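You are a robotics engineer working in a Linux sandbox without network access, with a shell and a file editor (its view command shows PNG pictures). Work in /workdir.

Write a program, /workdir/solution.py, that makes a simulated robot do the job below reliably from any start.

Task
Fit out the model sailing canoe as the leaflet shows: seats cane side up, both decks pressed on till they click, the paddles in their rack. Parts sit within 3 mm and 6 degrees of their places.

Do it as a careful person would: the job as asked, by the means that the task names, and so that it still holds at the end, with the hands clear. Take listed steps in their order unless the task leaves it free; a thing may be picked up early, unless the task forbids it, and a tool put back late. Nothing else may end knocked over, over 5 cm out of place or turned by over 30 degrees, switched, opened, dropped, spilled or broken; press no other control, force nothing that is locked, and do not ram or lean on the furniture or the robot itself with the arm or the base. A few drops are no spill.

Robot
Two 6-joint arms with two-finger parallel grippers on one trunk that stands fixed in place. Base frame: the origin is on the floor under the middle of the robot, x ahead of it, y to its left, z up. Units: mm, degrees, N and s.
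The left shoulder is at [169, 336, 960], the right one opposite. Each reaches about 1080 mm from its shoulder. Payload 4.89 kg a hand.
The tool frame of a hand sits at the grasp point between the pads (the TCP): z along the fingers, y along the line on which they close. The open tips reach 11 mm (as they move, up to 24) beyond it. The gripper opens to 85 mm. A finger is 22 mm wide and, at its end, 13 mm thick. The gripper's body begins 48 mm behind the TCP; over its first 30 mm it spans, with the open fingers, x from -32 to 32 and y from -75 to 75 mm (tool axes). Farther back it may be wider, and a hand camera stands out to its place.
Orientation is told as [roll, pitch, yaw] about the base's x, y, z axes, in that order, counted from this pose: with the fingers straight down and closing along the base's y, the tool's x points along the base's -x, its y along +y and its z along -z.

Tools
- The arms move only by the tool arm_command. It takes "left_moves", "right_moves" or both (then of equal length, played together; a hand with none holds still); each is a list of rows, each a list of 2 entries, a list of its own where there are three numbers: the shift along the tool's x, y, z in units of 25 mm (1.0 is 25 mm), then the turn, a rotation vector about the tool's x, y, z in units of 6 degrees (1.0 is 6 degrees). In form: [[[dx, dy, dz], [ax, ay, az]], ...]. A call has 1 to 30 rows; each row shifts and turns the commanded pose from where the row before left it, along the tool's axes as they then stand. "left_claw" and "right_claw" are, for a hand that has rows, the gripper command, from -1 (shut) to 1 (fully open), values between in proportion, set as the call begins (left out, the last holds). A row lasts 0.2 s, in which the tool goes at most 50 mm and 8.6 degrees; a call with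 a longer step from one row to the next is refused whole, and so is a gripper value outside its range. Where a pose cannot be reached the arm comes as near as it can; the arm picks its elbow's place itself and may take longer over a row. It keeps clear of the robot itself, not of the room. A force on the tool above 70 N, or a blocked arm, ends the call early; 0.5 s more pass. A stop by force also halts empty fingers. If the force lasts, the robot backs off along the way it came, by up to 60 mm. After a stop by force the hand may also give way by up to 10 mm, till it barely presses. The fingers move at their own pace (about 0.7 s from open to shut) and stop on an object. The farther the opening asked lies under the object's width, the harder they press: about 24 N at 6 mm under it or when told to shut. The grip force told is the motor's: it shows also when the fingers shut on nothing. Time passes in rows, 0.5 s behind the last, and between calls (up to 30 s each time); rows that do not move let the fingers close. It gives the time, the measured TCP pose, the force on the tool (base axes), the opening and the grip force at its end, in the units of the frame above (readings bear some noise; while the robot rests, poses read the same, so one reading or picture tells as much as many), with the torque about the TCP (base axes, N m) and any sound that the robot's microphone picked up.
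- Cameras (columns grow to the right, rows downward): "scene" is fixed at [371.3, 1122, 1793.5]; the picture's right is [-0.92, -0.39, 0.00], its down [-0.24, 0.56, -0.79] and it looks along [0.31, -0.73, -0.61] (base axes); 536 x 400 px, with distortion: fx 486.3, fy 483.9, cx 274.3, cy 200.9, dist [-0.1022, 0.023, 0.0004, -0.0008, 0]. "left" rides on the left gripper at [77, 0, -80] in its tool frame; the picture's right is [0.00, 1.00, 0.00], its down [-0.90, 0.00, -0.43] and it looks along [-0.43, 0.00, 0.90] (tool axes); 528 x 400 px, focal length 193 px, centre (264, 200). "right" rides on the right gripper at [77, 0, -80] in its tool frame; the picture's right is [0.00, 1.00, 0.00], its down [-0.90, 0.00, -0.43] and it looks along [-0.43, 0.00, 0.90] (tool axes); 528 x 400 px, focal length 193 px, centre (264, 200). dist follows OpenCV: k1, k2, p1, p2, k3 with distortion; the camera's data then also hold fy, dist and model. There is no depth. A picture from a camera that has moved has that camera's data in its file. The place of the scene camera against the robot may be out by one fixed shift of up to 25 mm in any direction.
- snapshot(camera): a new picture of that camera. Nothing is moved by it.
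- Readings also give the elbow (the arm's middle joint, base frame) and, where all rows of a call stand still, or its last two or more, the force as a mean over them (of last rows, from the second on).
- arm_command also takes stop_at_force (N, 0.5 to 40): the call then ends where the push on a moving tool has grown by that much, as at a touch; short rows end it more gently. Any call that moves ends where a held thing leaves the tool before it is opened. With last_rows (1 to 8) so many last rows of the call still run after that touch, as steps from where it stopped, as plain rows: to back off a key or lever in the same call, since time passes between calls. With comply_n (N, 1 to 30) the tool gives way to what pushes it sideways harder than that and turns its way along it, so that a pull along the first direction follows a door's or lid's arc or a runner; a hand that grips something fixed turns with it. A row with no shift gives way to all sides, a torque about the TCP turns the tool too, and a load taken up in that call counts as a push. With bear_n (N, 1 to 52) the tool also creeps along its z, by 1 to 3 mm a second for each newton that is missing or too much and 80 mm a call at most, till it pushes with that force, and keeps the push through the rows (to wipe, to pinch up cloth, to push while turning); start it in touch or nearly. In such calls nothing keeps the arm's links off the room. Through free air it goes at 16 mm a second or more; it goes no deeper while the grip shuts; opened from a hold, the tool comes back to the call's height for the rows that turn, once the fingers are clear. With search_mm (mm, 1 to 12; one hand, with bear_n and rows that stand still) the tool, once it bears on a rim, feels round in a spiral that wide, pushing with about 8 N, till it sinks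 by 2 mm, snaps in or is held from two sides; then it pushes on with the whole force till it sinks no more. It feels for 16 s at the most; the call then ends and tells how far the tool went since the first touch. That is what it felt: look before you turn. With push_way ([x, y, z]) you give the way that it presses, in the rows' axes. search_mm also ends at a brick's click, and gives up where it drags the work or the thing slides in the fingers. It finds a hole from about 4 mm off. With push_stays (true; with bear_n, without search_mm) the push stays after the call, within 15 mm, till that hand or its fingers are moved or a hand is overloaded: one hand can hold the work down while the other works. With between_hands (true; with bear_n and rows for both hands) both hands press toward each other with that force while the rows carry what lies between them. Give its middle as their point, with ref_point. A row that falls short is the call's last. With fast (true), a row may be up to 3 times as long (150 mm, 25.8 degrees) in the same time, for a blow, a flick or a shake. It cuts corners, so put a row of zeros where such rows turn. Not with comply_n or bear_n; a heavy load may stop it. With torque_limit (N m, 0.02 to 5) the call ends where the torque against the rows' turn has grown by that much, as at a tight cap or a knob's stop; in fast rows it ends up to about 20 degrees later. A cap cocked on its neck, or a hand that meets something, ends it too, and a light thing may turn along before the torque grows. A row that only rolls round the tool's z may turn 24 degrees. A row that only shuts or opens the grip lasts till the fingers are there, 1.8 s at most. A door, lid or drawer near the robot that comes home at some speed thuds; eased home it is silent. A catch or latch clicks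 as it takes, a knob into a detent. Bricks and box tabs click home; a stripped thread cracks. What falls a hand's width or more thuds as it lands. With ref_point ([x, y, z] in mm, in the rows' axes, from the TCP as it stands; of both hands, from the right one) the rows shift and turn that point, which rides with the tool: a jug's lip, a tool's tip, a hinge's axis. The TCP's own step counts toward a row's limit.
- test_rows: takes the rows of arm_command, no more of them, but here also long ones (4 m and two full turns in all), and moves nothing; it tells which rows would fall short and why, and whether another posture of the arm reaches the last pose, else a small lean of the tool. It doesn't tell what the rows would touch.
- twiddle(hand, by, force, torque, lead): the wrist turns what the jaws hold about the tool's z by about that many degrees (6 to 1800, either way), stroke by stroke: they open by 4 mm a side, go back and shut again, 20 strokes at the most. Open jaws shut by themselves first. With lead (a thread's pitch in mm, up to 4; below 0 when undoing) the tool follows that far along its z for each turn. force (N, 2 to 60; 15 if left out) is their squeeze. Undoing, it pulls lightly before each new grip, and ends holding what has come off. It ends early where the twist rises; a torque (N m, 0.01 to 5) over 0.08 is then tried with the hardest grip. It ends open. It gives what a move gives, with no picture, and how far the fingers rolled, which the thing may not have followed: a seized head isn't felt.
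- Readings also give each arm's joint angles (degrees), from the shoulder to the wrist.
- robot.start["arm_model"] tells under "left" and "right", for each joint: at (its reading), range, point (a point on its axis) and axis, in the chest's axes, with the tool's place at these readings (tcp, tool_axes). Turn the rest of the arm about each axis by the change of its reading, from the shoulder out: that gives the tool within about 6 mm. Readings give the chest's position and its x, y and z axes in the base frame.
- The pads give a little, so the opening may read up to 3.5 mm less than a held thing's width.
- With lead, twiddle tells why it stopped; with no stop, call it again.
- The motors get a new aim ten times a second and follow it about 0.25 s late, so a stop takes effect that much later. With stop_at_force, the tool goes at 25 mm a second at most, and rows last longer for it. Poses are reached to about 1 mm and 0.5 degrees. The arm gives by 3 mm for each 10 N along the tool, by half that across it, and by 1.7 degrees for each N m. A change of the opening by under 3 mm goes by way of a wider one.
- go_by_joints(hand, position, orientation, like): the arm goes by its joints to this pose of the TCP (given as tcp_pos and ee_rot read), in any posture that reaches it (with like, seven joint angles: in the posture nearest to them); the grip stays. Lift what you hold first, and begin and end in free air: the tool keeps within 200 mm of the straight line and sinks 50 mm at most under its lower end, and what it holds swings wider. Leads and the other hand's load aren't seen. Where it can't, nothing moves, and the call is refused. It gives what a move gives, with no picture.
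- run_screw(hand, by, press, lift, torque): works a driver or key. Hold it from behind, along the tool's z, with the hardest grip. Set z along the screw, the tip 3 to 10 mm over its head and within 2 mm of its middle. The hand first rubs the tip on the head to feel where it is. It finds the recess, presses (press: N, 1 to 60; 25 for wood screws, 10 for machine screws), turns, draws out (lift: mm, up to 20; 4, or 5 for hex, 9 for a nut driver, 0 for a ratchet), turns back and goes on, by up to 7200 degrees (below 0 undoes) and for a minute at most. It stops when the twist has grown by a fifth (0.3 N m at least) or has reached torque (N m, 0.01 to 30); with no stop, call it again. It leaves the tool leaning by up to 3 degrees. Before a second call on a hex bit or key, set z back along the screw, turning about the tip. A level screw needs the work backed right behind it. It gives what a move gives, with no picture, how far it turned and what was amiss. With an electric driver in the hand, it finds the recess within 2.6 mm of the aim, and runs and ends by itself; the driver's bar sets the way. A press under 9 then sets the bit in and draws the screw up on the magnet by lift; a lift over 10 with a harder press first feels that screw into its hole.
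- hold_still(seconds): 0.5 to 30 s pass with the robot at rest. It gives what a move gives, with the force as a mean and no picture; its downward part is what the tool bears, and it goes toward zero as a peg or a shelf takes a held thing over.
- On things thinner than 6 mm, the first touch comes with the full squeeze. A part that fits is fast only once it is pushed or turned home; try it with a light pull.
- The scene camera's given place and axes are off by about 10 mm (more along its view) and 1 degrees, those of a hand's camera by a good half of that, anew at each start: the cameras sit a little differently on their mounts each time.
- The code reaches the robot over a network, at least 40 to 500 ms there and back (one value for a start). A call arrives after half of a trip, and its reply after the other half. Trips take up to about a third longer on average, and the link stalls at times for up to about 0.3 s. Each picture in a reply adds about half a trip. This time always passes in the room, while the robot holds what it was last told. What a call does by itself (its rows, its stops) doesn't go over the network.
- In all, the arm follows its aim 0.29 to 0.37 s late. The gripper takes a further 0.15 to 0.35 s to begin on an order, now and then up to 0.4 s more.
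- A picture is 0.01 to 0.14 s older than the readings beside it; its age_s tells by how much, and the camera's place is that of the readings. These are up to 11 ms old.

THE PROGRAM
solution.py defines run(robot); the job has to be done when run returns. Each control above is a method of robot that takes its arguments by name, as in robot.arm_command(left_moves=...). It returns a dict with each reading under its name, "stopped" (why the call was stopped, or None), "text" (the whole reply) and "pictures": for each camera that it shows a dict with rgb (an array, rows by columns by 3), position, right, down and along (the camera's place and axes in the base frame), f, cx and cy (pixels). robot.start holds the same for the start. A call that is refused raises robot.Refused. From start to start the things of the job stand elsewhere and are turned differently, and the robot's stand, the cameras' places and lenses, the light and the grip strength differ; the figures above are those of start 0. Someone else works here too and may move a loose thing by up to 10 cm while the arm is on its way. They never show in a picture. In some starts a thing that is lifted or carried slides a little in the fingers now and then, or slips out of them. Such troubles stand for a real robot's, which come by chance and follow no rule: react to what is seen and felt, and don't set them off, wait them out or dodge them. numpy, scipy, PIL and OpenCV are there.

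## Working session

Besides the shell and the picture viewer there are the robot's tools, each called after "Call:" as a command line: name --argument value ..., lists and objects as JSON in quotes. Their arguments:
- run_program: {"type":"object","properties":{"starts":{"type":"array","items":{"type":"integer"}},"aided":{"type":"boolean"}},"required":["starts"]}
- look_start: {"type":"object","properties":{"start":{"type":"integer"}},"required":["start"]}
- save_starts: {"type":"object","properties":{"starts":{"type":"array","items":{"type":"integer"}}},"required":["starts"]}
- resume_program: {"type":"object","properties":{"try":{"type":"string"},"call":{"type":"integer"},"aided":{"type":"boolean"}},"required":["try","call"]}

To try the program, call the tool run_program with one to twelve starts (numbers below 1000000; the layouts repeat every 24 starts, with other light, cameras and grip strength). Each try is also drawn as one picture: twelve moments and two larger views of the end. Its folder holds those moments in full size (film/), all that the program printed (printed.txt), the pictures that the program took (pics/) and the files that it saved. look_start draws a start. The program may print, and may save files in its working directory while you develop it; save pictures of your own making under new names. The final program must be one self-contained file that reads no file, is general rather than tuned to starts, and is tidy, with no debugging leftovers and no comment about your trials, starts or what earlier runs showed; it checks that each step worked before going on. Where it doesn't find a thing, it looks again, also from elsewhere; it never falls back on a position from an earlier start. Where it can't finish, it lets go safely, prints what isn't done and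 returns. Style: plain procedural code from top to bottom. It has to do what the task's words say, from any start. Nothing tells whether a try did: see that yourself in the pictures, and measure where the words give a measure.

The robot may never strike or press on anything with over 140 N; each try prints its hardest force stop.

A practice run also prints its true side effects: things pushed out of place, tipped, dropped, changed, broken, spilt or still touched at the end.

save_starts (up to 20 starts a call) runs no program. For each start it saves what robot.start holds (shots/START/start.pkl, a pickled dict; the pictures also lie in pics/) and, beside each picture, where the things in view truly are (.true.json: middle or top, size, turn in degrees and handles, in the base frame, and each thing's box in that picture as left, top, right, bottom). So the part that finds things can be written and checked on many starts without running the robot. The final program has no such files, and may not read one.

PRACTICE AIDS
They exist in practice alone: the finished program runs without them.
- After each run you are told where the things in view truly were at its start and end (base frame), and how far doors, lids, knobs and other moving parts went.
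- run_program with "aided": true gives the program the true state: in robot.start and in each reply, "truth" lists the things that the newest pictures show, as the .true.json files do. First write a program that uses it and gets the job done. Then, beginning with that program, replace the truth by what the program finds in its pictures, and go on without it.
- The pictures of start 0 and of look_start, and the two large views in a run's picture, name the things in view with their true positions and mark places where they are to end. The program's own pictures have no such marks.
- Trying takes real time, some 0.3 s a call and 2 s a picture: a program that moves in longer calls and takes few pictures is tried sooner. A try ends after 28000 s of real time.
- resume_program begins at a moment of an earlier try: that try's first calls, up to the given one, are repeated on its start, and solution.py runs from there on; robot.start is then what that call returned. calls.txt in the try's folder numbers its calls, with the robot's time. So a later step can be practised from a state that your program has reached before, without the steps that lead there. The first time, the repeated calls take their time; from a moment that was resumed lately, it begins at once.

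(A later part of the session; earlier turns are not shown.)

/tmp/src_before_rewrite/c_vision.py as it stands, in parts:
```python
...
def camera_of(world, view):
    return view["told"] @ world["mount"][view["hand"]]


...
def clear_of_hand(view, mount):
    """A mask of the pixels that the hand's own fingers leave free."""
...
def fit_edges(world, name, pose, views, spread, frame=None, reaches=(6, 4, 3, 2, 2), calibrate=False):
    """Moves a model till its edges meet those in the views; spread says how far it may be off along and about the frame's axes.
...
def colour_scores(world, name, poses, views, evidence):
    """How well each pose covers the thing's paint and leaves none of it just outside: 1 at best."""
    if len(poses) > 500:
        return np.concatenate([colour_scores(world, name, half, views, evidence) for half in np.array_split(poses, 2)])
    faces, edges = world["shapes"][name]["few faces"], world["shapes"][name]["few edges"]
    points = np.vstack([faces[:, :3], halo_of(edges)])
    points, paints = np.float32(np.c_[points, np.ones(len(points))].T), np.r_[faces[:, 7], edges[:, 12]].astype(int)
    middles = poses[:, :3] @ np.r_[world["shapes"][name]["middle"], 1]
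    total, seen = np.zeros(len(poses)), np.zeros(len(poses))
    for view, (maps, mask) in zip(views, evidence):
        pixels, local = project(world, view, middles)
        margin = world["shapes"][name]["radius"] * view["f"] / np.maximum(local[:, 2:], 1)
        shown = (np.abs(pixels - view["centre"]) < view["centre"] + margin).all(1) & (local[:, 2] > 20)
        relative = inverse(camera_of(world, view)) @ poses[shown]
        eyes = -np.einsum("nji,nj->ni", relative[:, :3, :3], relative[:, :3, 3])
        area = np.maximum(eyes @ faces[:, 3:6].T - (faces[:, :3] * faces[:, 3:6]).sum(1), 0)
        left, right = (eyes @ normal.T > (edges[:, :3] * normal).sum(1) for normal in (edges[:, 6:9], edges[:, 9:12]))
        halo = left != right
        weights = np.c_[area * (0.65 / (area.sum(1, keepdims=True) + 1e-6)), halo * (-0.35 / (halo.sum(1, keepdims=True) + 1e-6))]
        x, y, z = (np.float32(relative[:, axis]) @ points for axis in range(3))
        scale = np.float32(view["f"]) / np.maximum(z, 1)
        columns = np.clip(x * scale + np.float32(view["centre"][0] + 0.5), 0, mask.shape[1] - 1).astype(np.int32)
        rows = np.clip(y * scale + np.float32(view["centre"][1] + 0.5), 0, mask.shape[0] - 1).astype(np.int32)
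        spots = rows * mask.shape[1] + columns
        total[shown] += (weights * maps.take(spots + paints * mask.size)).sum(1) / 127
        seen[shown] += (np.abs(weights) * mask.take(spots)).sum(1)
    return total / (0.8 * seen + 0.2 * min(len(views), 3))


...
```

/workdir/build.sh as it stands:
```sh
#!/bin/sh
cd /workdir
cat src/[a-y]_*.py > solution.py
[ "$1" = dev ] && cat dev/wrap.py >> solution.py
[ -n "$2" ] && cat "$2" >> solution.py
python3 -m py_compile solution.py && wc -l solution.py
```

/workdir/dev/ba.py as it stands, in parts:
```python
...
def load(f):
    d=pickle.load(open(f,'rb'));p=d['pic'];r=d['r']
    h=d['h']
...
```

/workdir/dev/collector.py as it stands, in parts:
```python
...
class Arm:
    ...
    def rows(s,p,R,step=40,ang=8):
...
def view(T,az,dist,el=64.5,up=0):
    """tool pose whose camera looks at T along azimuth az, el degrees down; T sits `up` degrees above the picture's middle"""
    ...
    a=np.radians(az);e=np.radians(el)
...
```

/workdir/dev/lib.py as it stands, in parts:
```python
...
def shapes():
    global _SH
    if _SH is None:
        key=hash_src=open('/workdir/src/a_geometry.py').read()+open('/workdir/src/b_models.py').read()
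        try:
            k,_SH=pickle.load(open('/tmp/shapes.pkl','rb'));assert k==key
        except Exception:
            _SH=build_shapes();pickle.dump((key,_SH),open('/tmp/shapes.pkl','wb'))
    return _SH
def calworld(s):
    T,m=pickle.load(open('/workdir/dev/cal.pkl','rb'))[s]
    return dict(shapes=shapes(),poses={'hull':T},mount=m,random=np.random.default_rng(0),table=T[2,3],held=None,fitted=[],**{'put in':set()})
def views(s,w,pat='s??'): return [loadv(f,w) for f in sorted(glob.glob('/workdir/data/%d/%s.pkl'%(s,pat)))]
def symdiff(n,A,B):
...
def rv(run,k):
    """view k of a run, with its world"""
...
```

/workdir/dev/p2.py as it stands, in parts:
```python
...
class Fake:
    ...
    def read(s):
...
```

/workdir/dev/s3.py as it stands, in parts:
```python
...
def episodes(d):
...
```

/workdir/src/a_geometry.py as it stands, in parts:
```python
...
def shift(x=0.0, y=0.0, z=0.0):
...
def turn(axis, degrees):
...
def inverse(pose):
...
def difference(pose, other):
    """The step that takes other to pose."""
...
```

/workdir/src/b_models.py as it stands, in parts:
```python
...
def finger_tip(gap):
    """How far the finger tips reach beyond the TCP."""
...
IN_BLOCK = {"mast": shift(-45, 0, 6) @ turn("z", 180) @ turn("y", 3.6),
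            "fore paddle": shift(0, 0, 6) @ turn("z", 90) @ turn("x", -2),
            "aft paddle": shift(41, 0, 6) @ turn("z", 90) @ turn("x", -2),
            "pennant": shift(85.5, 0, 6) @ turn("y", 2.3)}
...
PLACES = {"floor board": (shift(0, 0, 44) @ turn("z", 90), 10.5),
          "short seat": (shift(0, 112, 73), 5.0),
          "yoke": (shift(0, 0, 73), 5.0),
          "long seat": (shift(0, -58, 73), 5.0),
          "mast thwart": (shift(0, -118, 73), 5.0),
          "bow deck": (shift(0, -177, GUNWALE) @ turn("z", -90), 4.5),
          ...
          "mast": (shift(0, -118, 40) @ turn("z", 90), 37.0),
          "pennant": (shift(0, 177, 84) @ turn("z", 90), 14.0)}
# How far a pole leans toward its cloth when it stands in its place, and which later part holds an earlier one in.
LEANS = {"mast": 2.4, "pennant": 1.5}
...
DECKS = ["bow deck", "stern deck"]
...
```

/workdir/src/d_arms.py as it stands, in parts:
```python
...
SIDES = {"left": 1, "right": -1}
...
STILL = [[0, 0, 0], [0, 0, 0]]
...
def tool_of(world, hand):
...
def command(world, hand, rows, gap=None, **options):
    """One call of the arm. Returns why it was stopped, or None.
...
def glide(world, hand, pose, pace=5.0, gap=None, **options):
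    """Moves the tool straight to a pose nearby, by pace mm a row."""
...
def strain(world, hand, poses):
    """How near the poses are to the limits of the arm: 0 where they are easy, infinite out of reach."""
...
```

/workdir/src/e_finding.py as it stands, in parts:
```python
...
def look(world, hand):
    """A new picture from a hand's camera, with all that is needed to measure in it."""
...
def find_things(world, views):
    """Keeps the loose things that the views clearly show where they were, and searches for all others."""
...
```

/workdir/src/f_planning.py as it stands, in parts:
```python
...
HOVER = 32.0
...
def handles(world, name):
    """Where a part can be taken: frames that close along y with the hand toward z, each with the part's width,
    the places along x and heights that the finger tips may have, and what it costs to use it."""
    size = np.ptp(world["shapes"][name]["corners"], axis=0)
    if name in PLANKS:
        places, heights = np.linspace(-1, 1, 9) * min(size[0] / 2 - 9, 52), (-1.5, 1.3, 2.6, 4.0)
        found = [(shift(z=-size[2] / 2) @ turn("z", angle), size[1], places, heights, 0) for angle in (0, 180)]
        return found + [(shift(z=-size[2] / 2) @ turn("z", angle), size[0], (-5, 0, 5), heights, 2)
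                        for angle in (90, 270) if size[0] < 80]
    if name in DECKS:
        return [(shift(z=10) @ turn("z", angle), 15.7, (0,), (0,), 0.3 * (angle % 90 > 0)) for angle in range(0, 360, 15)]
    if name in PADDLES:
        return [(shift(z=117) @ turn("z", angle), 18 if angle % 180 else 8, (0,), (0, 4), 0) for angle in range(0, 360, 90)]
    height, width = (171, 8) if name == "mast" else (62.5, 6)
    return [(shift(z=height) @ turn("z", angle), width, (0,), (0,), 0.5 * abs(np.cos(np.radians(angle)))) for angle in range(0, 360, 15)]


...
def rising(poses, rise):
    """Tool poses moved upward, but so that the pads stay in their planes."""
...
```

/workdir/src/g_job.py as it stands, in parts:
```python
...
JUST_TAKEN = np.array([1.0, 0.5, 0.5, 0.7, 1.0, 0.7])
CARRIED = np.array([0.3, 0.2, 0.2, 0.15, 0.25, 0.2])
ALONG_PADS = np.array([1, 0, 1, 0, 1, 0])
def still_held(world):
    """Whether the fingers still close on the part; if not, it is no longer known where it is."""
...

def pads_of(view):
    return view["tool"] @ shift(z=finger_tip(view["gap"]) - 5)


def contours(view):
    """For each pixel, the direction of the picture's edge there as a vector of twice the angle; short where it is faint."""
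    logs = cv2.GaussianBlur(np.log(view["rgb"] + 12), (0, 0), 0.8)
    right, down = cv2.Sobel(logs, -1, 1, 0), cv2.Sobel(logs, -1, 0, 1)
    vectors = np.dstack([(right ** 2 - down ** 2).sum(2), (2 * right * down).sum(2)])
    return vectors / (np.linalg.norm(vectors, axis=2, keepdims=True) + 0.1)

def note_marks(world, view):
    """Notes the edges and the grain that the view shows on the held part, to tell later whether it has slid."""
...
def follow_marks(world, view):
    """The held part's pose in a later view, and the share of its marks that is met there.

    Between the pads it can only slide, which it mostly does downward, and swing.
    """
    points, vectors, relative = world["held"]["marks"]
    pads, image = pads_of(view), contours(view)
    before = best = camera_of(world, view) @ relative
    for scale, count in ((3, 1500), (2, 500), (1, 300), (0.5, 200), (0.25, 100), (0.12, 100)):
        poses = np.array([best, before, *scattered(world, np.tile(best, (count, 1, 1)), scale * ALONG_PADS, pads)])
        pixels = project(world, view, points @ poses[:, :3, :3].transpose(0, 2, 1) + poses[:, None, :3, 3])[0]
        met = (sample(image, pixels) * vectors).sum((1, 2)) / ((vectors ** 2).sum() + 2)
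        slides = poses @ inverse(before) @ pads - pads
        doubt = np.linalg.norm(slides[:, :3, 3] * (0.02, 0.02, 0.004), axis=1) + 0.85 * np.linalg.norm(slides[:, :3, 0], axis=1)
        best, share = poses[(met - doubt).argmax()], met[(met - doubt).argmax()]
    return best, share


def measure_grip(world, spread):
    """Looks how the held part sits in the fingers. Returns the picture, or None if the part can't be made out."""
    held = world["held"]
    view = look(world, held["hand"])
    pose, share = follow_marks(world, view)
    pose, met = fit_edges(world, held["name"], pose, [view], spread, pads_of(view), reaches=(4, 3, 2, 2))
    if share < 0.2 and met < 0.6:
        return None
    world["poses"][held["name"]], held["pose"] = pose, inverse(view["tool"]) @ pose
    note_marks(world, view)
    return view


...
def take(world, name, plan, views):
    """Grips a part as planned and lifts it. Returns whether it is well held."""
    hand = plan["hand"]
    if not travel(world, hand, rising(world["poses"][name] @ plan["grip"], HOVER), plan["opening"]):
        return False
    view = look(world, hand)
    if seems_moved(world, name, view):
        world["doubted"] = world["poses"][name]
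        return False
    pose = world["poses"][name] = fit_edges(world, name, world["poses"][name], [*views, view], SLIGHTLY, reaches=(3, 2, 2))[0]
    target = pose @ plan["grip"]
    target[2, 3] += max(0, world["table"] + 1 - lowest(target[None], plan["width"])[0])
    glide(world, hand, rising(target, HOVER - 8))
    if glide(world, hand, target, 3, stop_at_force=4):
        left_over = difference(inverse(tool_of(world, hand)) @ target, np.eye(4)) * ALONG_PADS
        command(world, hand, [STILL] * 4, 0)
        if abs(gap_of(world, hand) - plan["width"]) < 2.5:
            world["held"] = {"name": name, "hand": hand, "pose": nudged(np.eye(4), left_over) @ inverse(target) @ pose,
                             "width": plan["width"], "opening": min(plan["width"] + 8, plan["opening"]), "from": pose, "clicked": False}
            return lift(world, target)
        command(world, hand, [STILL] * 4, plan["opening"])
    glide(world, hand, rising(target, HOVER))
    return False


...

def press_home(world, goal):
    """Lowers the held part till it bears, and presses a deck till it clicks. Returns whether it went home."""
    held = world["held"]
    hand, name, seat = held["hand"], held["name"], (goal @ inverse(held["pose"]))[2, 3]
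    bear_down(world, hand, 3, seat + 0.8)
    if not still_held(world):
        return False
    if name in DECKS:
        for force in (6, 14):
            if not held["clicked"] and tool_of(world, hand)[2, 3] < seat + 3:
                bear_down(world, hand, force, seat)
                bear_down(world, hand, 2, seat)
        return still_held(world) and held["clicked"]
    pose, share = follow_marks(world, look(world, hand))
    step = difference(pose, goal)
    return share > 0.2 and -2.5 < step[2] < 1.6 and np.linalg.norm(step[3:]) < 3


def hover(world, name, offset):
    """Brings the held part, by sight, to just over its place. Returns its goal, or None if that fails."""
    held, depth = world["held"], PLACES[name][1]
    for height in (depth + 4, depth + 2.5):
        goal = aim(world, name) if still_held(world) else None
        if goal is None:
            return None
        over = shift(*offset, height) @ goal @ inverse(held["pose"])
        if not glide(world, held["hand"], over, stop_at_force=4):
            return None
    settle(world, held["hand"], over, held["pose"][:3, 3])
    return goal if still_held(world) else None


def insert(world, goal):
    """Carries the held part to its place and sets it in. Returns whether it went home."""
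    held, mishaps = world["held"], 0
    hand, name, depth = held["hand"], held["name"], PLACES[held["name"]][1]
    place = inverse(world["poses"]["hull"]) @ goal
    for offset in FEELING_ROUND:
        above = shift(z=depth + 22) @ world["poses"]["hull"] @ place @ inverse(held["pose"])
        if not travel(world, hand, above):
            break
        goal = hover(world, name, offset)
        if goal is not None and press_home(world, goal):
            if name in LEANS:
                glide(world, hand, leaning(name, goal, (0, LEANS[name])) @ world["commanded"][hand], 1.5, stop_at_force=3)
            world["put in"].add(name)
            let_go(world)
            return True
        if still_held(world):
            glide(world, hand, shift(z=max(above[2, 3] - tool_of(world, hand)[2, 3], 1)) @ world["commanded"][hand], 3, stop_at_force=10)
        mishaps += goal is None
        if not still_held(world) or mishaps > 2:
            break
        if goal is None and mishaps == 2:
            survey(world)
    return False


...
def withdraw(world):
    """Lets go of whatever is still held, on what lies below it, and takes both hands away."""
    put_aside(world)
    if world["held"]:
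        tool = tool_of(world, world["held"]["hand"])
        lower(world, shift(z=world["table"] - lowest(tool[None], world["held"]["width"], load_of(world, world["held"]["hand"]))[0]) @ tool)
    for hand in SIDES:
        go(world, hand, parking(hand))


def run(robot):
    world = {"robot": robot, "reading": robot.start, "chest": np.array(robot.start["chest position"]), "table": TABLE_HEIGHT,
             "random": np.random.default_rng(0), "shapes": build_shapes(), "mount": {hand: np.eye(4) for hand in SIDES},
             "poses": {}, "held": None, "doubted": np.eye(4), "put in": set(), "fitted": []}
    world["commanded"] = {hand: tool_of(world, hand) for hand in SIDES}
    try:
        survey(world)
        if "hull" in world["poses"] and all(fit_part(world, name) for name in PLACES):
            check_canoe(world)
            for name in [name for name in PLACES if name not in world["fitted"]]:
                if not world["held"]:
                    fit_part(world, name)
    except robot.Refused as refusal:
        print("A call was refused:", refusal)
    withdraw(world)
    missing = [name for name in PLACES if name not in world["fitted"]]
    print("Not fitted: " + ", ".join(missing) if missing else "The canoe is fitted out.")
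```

View /tmp/a.png

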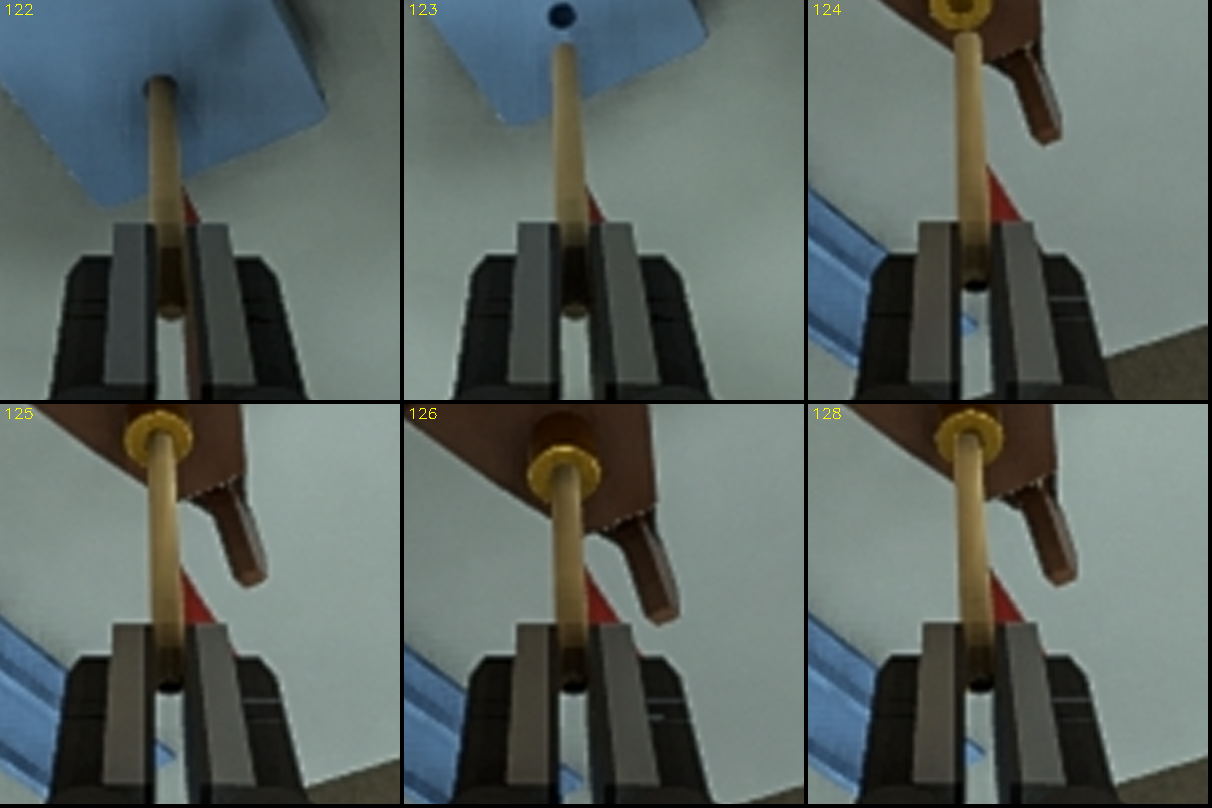

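```bash
cd /workdir && cp -r src /tmp/src_020 && python3 - <<'E'
import re
def sub(f,a,b):
    s=open(f).read(); assert s.count(a)==1,(f,a,s.count(a)); open(f,'w').write(s.replace(a,b))
c='src/c_vision.py'
sub(c,'''    """How well each pose covers the thing's paint and leaves none of it just outside: 1 at best."""''',
'''    """How well each pose covers the thing's paint and leaves none of it just outside: 1 at best, poor where it would be hidden."""''')
sub(c,"    total, seen = np.zeros(len(poses)), np.zeros(len(poses))\n","    total, seen, faces_seen = np.zeros((3, len(poses)))\n")
sub(c,'''        seen[shown] += (np.abs(weights) * mask.take(spots)).sum(1)
    return total / (0.8 * seen + 0.2 * min(len(views), 3))
''','''        weights = np.abs(weights) * mask.take(spots)
        seen[shown] += weights.sum(1)
        faces_seen[shown] += weights[:, :len(faces)].sum(1)
    enough = min(len(views), 3)
    return (total - np.maximum(0.25 * enough - faces_seen, 0)) / (0.8 * seen + 0.2 * enough)
''')
f='src/f_planning.py'
sub(f,'''    height, width = (171, 8) if name == "mast" else (62.5, 6)
    return [(shift(z=height) @ turn("z", angle), width, (0,), (0,), 0.5 * abs(np.cos(np.radians(angle)))) for angle in range(0, 360, 15)]
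''','''    # The hand's camera should see the cloth well, to tell how the pole sits in the fingers.
    height, width, best = (171, 8, 90) if name == "mast" else (62.5, 6, 45)
    return [(shift(z=height) @ turn("z", 180 + angle), width, (0,), (0,), abs(abs(angle) - best) / 90) for angle in range(-180, 180, 15)]
''')
sub(f,'''    for hand in SIDES:
        taking = rows[:, 2] + (strain(world, hand, picks) + strain(world, hand, rising(picks, HOVER))) / 2
''','''    tried = sum(3 * (np.linalg.norm(picks[:, :3, 3] - miss[:3, 3], axis=1) < 10) * (np.abs(picks[:, :3, 1] @ miss[:3, 1]) > 0.9)
                for miss in world["missed"])
    for hand in SIDES:
        taking = rows[:, 2] + tried + (strain(world, hand, picks) + strain(world, hand, rising(picks, HOVER))) / 2
''')
g='src/g_job.py'
sub(g,'''        command(world, hand, [STILL] * 4, plan["opening"])
    glide(world, hand, rising(target, HOVER))
''','''        command(world, hand, [STILL] * 4, plan["opening"])
    world["missed"].append(target)
    glide(world, hand, rising(target, HOVER))
''')
sub(g,'''"put in": set(), "fitted": []}''','''"missed": [], "put in": set(), "fitted": []}''')
sub(g,'''def pads_of(view):
    return view["tool"] @ shift(z=finger_tip(view["gap"]) - 5)
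''','''def pads_of(view):
    """The frame between the pads: they close along its y, and its z points down as nearly as it can."""
    pads = view["tool"] @ shift(z=finger_tip(view["gap"]) - 5)
    return pads @ turn("y", np.degrees(np.arctan2(-pads[2, 0], -pads[2, 2])))


def rolling(world):
    """How much more freely the held part turns about the upright than a flat one would."""
    return np.eye(6)[5] * (world["held"]["name"] in (*DECKS, *LEANS))
''')
sub(g,'''    Between the pads it can only slide, which it mostly does downward, and swing.
''','''    Between the pads it can only slide, which it mostly does downward, and swing; a round handle may also roll.
''')
sub(g,"scale * ALONG_PADS, pads)])","scale * (ALONG_PADS + 2 * rolling(world)), pads)])")
sub(g,'''[view], spread, pads_of(view), reaches=(4, 3, 2, 2))''','''[view], spread + rolling(world), pads_of(view), reaches=(4, 3, 2, 2))''')
E
sed -i 's/held=None,fitted=\[\],/held=None,fitted=[],missed=[],/' dev/lib.py; cat dev/t5.py
```

```text
# tracker on the carries of a run, through the real functions
from lib import *
from s3 import episodes
for d in sorted(glob.glob('/workdir/runs/019_start*'))[:]:
    if d[-2:] not in sys.argv[1:]: continue
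    for ks in episodes(d):
        if len(ks)<3: continue
        w0,v0=rv(d,ks[0]);n=w0['held']['name'];w0['held']['pose']=pickle.load(open(d+'/v%03d.pkl'%ks[1],'rb'))['world']['held']['pose']
        note_marks(w0,v0);o=[];t=time.time()
        for k in ks[1:3]:
            w,v=rv(d,k);before=camera_of(w0,v)@w0['held']['marks'][2];p,s=follow_marks(w0,v);pads=pads_of(v)
            q,met=fit_edges(w0,n,p,[v],CARRIED,pads,reaches=(4,3,2,2))
            o.append('%.2f %s e %s %.2f'%(s,difference(p@inverse(before)@pads,pads).round(1),difference(q,p)[:3].round(1),met))
            w0['held']['pose']=inverse(v['tool'])@q;note_marks(w0,v)
        print(d[-2:],n[:9].ljust(9),ks[0],len(w0['held']['marks'][0]),*o,'%.1fs'%(time.time()-t),sep='|')
```

```bash
cd /workdir && python3 - <<'E'
def sub(f,a,b):
    s=open(f).read(); assert s.count(a)==1,(f,a,s.count(a)); open(f,'w').write(s.replace(a,b))
g='src/g_job.py'
sub(g,'''def press_home(world, goal):''','''def feel_length(world, goal):
    """A tall part that bears while its foot should still be over the rim of its place has slid down by that much."""
    if still_held(world) and world["held"]["name"] in IN_BLOCK:
        held, tool = world["held"], tool_of(world, world["held"]["hand"])
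        slid = (tool @ held["pose"])[2, 3] - goal[2, 3] - PLACES[held["name"]][1]
        if 1.5 < slid < 12:
            held["pose"] = inverse(tool) @ shift(z=-slid) @ tool @ held["pose"]
            note_marks(world, look(world, held["hand"]))


def press_home(world, goal):''')
sub(g,'''    step = difference(pose, goal)
    return share > 0.2''','''    step = difference(pose, goal)
    if name in IN_BLOCK:
        feel_length(world, goal)
        return tool_of(world, hand)[2, 3] < seat + 6.5 and np.linalg.norm(step[3:5]) < 8
    return share > 0.2''')
sub(g,'''        if not glide(world, held["hand"], over, stop_at_force=4):
            return None
''','''        if not glide(world, held["hand"], over, stop_at_force=4):
            feel_length(world, goal)
            return None
''')
sub(g,'''        if not still_held(world) or mishaps > 2:
''','''        if not still_held(world) or mishaps > 3:
''')
sub('src/b_models.py','''(shift(0, 177, 84) @ turn("z", 90), 14.0)''','''(shift(0, 177, 83) @ turn("z", 90), 15.0)''')
E
cat > dev/t6.py <<'E'
# tracker on the carries of a run, through the real functions
from lib import *
from s3 import episodes
for d in sorted(glob.glob('/workdir/runs/%03d_start*'%int(sys.argv[1]))):
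    if d.split('start')[1] not in sys.argv[2:]: continue
    for ks in episodes(d):
        if len(ks)<3: continue
        w0,v0=rv(d,ks[0]);n=w0['held']['name']
        if n not in (*DECKS,*IN_BLOCK): continue
        note_marks(w0,v0);o=[];t=time.time()
        for j,k in enumerate(ks[1:4]):
            w,v=rv(d,k);before=camera_of(w0,v)@w0['held']['marks'][2];p,s=follow_marks(w0,v);pads=pads_of(v)
            q,met=fit_edges(w0,n,p,[v],(CARRIED if j else JUST_TAKEN)+rolling(w0),pads,reaches=(4,3,2,2))
            o.append('%.2f %s e %s'%(s,difference(p@inverse(before)@pads,pads).round(1)[2:] if np.abs(p-before).max()>1e-6 else '-',difference(q,p)[[2,5]].round(1)))
            w0['held']['pose']=inverse(v['tool'])@q;note_marks(w0,v)
        print(d[-2:],n[:9].ljust(9),ks[0],*o,sep='|')
E
cd dev; export OMP_NUM_THREADS=1 OPENBLAS_NUM_THREADS=1; python3 t6.py 20 28 33 37 2>&1 | tail -30
```

```text
28|bow deck |74|0.86 - e [-0.   0.2]|0.53 - e [0.  0.6]|0.63 - e [0.  0.2]
28|stern dec|83|0.90 - e [-0.1  0.1]|0.78 - e [0.  0.1]|0.80 - e [ 0. -0.]
28|aft paddl|92|0.78 - e [-0.2  0. ]|0.73 [-3.8 -0.   0.   0. ] e [-0. -0.]|0.92 - e [ 0. -0.]
28|fore padd|102|0.84 - e [-0.1 -0. ]|0.78 - e [-0. -0.]|0.93 - e [-0. -0.]
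28|mast     |112|0.89 - e [-0.   0.1]|0.90 - e [-0.   0.1]|0.94 - e [-0.  -0.1]
28|pennant  |122|0.84 - e [-0.   0.3]|0.83 - e [-0.   0.1]|0.85 - e [-0.   0.1]
33|bow deck |74|0.86 - e [-0.1 -0.5]|0.59 - e [0. 0.]|0.79 - e [ 0. -0.]
33|stern dec|83|0.90 - e [-0.1  0. ]|0.73 - e [-0.  0.]|0.82 - e [-0. -0.]
33|aft paddl|92|0.81 - e [ 0.2 -0. ]|0.76 [-0.6  0.   0.1 -0. ] e [0. 0.]|0.94 - e [0. 0.]
33|fore padd|102|0.84 - e [-0.2  0.1]|0.78 - e [-0. -0.]|0.95 - e [0. 0.]
33|mast     |112|0.86 [-0.3 -0.   0.4  0.2] e [-0.   0.3]|0.93 - e [-0.  -0.1]|0.93 - e [-0.  -0.1]
33|pennant  |122|0.79 - e [-0.   0.2]|0.74 - e [-0. -0.]|0.84 - e [-0.  -0.1]
33|pennant  |174|0.80 - e [-0.  -0.1]|0.78 - e [-0. -0.]|0.84 - e [-0. -0.]
37|bow deck |74|0.82 - e [-0.2  0.7]|0.49 - e [-0.   0.3]|0.68 - e [-0.  -0.8]
37|stern dec|83|0.78 - e [0.2 0.4]|0.47 - e [ 0.  -0.1]|0.75 - e [ 0. -0.]
37|aft paddl|92|0.78 - e [-0.2  0. ]|0.72 - e [-0. -0.]|0.88 - e [-0. -0.]
37|fore padd|102|0.79 - e [-0.2  0.1]|0.67 - e [-0.  0.]|0.89 - e [ 0. -0.]
37|mast     |112|0.95 - e [0.  0.4]|0.84 - e [-0.   0.1]|0.93 - e [-0. -0.]
37|pennant  |122|0.78 - e [-0.  -0.3]|0.56 - e [-0.  -0.1]|0.70 - e [-0.  -0.1]
```

```bash
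cd /workdir/dev; cat k6.py; cat p2.py; ls ../data | head -40 | tr '\n' ' '; ls ../runs | tr '\n' ' '
```

```text
from k4 import *
def one(s):
    d='/workdir/runs/%03d_start%d'%(run,s);w,V=fresh(d,0);recal(w,s,run);P=dict(PP[s%24]);o=[];R=np.random.default_rng(s)
    done=set();L=open(d+'/log.txt').read().split('\n')
    for i,l in enumerate(L):
        m=re.search(r'p(\d+)\] near ([a-z ]+) \[.*\[(\d+), (\d+)\]$',l)
        if m and m[2] not in done:
            n=m[2];done.add(n);k=int(m[4]);W=pickle.load(open(d+'/v%03d.pkl'%k,'rb'))['world']
            if apart(W['poses'][n],P[n])[0]>25: continue
            w['poses']={**W['poses'],'hull':w['poses']['hull']};w['fitted']=W['fitted']
            C=[gv(w,d,int(m[3])),gv(w,d,k)];r=find_near(w,n,w['poses'][n],C);T=r[0];w['poses'][n]=T
            if r[1]<.4: continue
            neg=[]
            for t in range(5):
                a=R.uniform(0,6.3);q=find_near(w,n,shift(*R.uniform(25,90)*np.array([np.cos(a),np.sin(a)]))@T,C)
                if apart(q[0],T)[0]>5: neg.append('%.2f/%.2f'%q[1:])
            t='%d %-11s true %.2f/%.2f neg %s'%(s,n,*r[1:],' '.join(neg))
            if os.path.exists(d+'/v%03d.pkl'%(k+2)):
                H=pickle.load(open(d+'/v%03d.pkl'%(k+2),'rb'))['world']['held']
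                if H and H['name']==n:
                    v=gv(w,d,k+1);e=evidence_for(w,n,[v])
                    t+=' | hover '+' '.join('%.2f/%.2f'%refined(w,n,T@shift(*x),[v],e,SLIGHTLY)[1:] for x in ((0,0),(8,0),(-15,0),(0,8)))
            o.append(t)
    return '\n'.join(o)
with Pool(2) as p:
    for r in p.imap(one,[25,31,33,34,29]): print(r)
from lib import *
import lib
from multiprocessing import Pool
shapes();PP=pickle.load(open('poses.pkl','rb'))
class Fake:
    def __init__(s,st):
        s.T={h:rpyT(st[h+'_tcp_pos'],st[h+'_ee_rot']) for h in SIDES};s.g={h:85. for h in SIDES};s.rows=0;s.calls=0
    def read(s):
        r={'stopped':None,'text':''}
        for h in SIDES:
            r[h+'_tcp_pos']=s.T[h][:3,3].tolist();r[h+'_ee_rot']=Rotation.from_matrix((s.T[h]@FINGERS_DOWN)[:3,:3]).as_euler('xyz',degrees=True);r[h+'_finger_gap']=s.g[h]
        return r
    def arm_command(s,**k):
        s.calls+=1
        for h in SIDES:
            for d,a in k.get(h+'_moves',[]):
                assert np.linalg.norm(d)<=2 and np.linalg.norm(a)*6<=8.6,(d,a)
                s.T[h]=s.T[h]@shift(*np.array(d)*25)@spin(np.array(a)*6);s.rows+=1
            if h+'_claw' in k: s.g[h]=(k[h+'_claw']+1)*42.5
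        return s.read()
def one(s):
    w=calworld(s);w['poses']=dict(PP[s]);w.update(chest=np.array([0,0,960.]),held=None,fitted=[]);o=[];t=time.time()
    R=w['robot']=Fake(pickle.load(open('/workdir/shots/%d/start.pkl'%s,'rb')));w['reading']=R.read();w['commanded']=R.T.copy()
    lib.look=lambda w,h:dict(hand=h,told=tool_of(w,h)@CAMERA)
    if len(lib.overview(w))<8:o.append('**overview')
    def views(n):
        if len(lib.close_views(w,n))<2:o.append('**views '+n)
    def move(n,p,depth):
        h=p['hand'];T=w['poses'][n]@p['grip']
        if not travel(w,h,rising(T,HOVER),p['opening']): o.append('**to '+n)
        R.T[h]=rising(T,HOVER);R.g[h]=p['width'];w['commanded']=R.T.copy();w['reading']=R.read();w['held']=dict(name=n,hand=h,pose=inverse(p['grip']))
        if not travel(w,h,shift(z=depth)@p['goal']@p['grip']): o.append('**carry '+n)
        w['held']=None;w['poses'][n]=p['goal'];R.T[h]=rising(p['goal']@p['grip'],HOVER);R.g[h]=min(p['width']+8,p['opening']);w['commanded']=R.T.copy();w['reading']=R.read()
    for n in PLACES:
        for k in range(3):
            views(n);m=lying_on(w,n) or n
            p=plan_fitting(w,n,w['poses'][n]) if m==n else None
            if p:
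                move(n,p,PLACES[n][1]+22);w['fitted'].append(n)
                if p['cost']>4:o.append('%s %.1f'%(n,p['cost']))
                break
            t0=time.time();p=plan_shifting(w,m)
            if not p: o.append('**noshift '+m);break
            o.append('shift %s %.1f w%.0f (%.0fs)'%(m,p['cost'],p['width'],time.time()-t0));move(m,p,HOVER)
        w['poses'][n]=goals_of(w,n)[0];views(n)
    views('hull')
    return '%d %.0fs rows %d calls %d '%(s,time.time()-t,R.rows,R.calls)+' | '.join(o)
with Pool(2) as p:
    for r in p.imap(one,map(int,sys.argv[1:])): print(r,flush=True)
0 1 10 11 12 13 14 15 16 17 18 19 2 20 21 22 23 3 4 5 6 7 8 9 002_start1 004_start4 005_start4 006_start4 007_start4 008_start4 009_start4 010_start4 011_start4 012_start4 013_start0 013_start1 013_start10 013_start11 013_start2 013_start3 013_start4 013_start5 013_start6 013_start7 013_start8 013_start9 014_start12 014_start13 014_start14 014_start15 014_start16 014_start17 014_start18 014_start19 014_start20 014_start21 014_start22 014_start23 015_start4 016_start4 016_start5 017_start4 017_start5 018_start4 018_start5 019_start25 019_start28 019_start29 019_start31 019_start32 019_start33 019_start34 019_start35 020_start28 020_start33 020_start36 020_start37 
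```

```bash
cd /workdir/dev; export OMP_NUM_THREADS=1 OPENBLAS_NUM_THREADS=1; cat > k7.py <<'E'
# survey finds on the overview pictures of a run, against the truth
from lib import *
from multiprocessing import Pool
shapes();PP=pickle.load(open('poses.pkl','rb'))
def one(d):
    s=int(d.split('start')[1]);w,_=rv(d,17);w['poses']={'hull':w['poses']['hull']};w['fitted']=[];w['held']=None
    V=[]
    for k in range(8):
        v=rv(d,k)[1];v['free']=clear_of_hand(v,w['mount'][v['hand']]);V.append(v)
    t=time.time();find_things(w,V);P=PP[s%24];o=[]
    for n in P:
        if n not in w['poses']:o.append('MISSING '+n);continue
        a=symdiff(n,w['poses'][n],P[n])
        if a[0]>(12 if n=='leaflet' else 6) or a[1]>10:o.append('%s %.0f/%.0f'%(n,*a))
    return '%s %.0fs %s'%(d[-11:],time.time()-t,o)
with Pool(2) as p:
    for r in p.imap(one,[d for a in sys.argv[1:] for d in sorted(glob.glob('/workdir/runs/'+a))]): print(r,flush=True)
E
python3 k7.py '020_*' '019_*'; timeout 400 python3 p2.py 0 2 3 6 12 16 21 14 2>&1 | cut -c1-250
```

```text
020_start28 33s []
020_start33 31s []
020_start36 33s []
020_start37 29s []
019_start25 36s ['short seat 3/17']
019_start28 36s []
019_start29 42s []
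019_start31 37s []
019_start32 37s ['short seat 15/0', 'long seat 12/1', 'yoke 12/3', 'mast thwart 15/1', 'floor board 12/0', 'bow deck 13/1', 'stern deck 14/0', 'rest 12/1', 'block 11/1', 'leaflet 14/4', 'hull 13/0', 'mast 11/0', 'fore paddle 11/1', 'aft paddle 11/1', 'pennant 10/0']
019_start33 32s []
019_start34 40s []
019_start35 33s []
0 16s rows 1812 calls 101 shift short seat 4.5 w63 (1s)
2 18s rows 1777 calls 104 shift mast thwart 1.7 w20 (4s)
3 15s rows 1898 calls 103 shift short seat 1.7 w26 (3s)
6 14s rows 1782 calls 98 
12 14s rows 1671 calls 94 mast thwart 4.3
16 13s rows 1809 calls 97 floor board 6.8
21 13s rows 1728 calls 100 floor board 4.2
14 17s rows 1882 calls 104 shift mast thwart 4.0 w61 (1s)
```

```bash
cd /workdir/dev; export OMP_NUM_THREADS=1 OPENBLAS_NUM_THREADS=1; timeout 500 python3 p2.py 1 4 5 7 8 9 10 11 13 15 17 18 19 20 22 23 2>&1 | cut -c1-250; cd ..; ./build.sh dev
```

```text
1 12s rows 1716 calls 98 
4 12s rows 1609 calls 94 
5 12s rows 1680 calls 97 
7 12s rows 1758 calls 99 
8 11s rows 1675 calls 96 
9 13s rows 1641 calls 94 
10 13s rows 1727 calls 96 
11 12s rows 1721 calls 98 
13 10s rows 1747 calls 99 
15 20s rows 1801 calls 101 shift bow deck 5.4 w16 (7s)
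17 16s rows 1884 calls 109 shift floor board 4.8 w26 (3s) | shift mast thwart 3.1 w61 (1s)
18 13s rows 1716 calls 98 mast thwart 6.4
19 15s rows 1726 calls 98 mast thwart 4.7
20 14s rows 1711 calls 100 shift mast thwart 3.6 w61 (1s)
22 12s rows 1676 calls 96 
23 13s rows 1683 calls 94 floor board 11.4 | short seat 4.8
1760 solution.py
```

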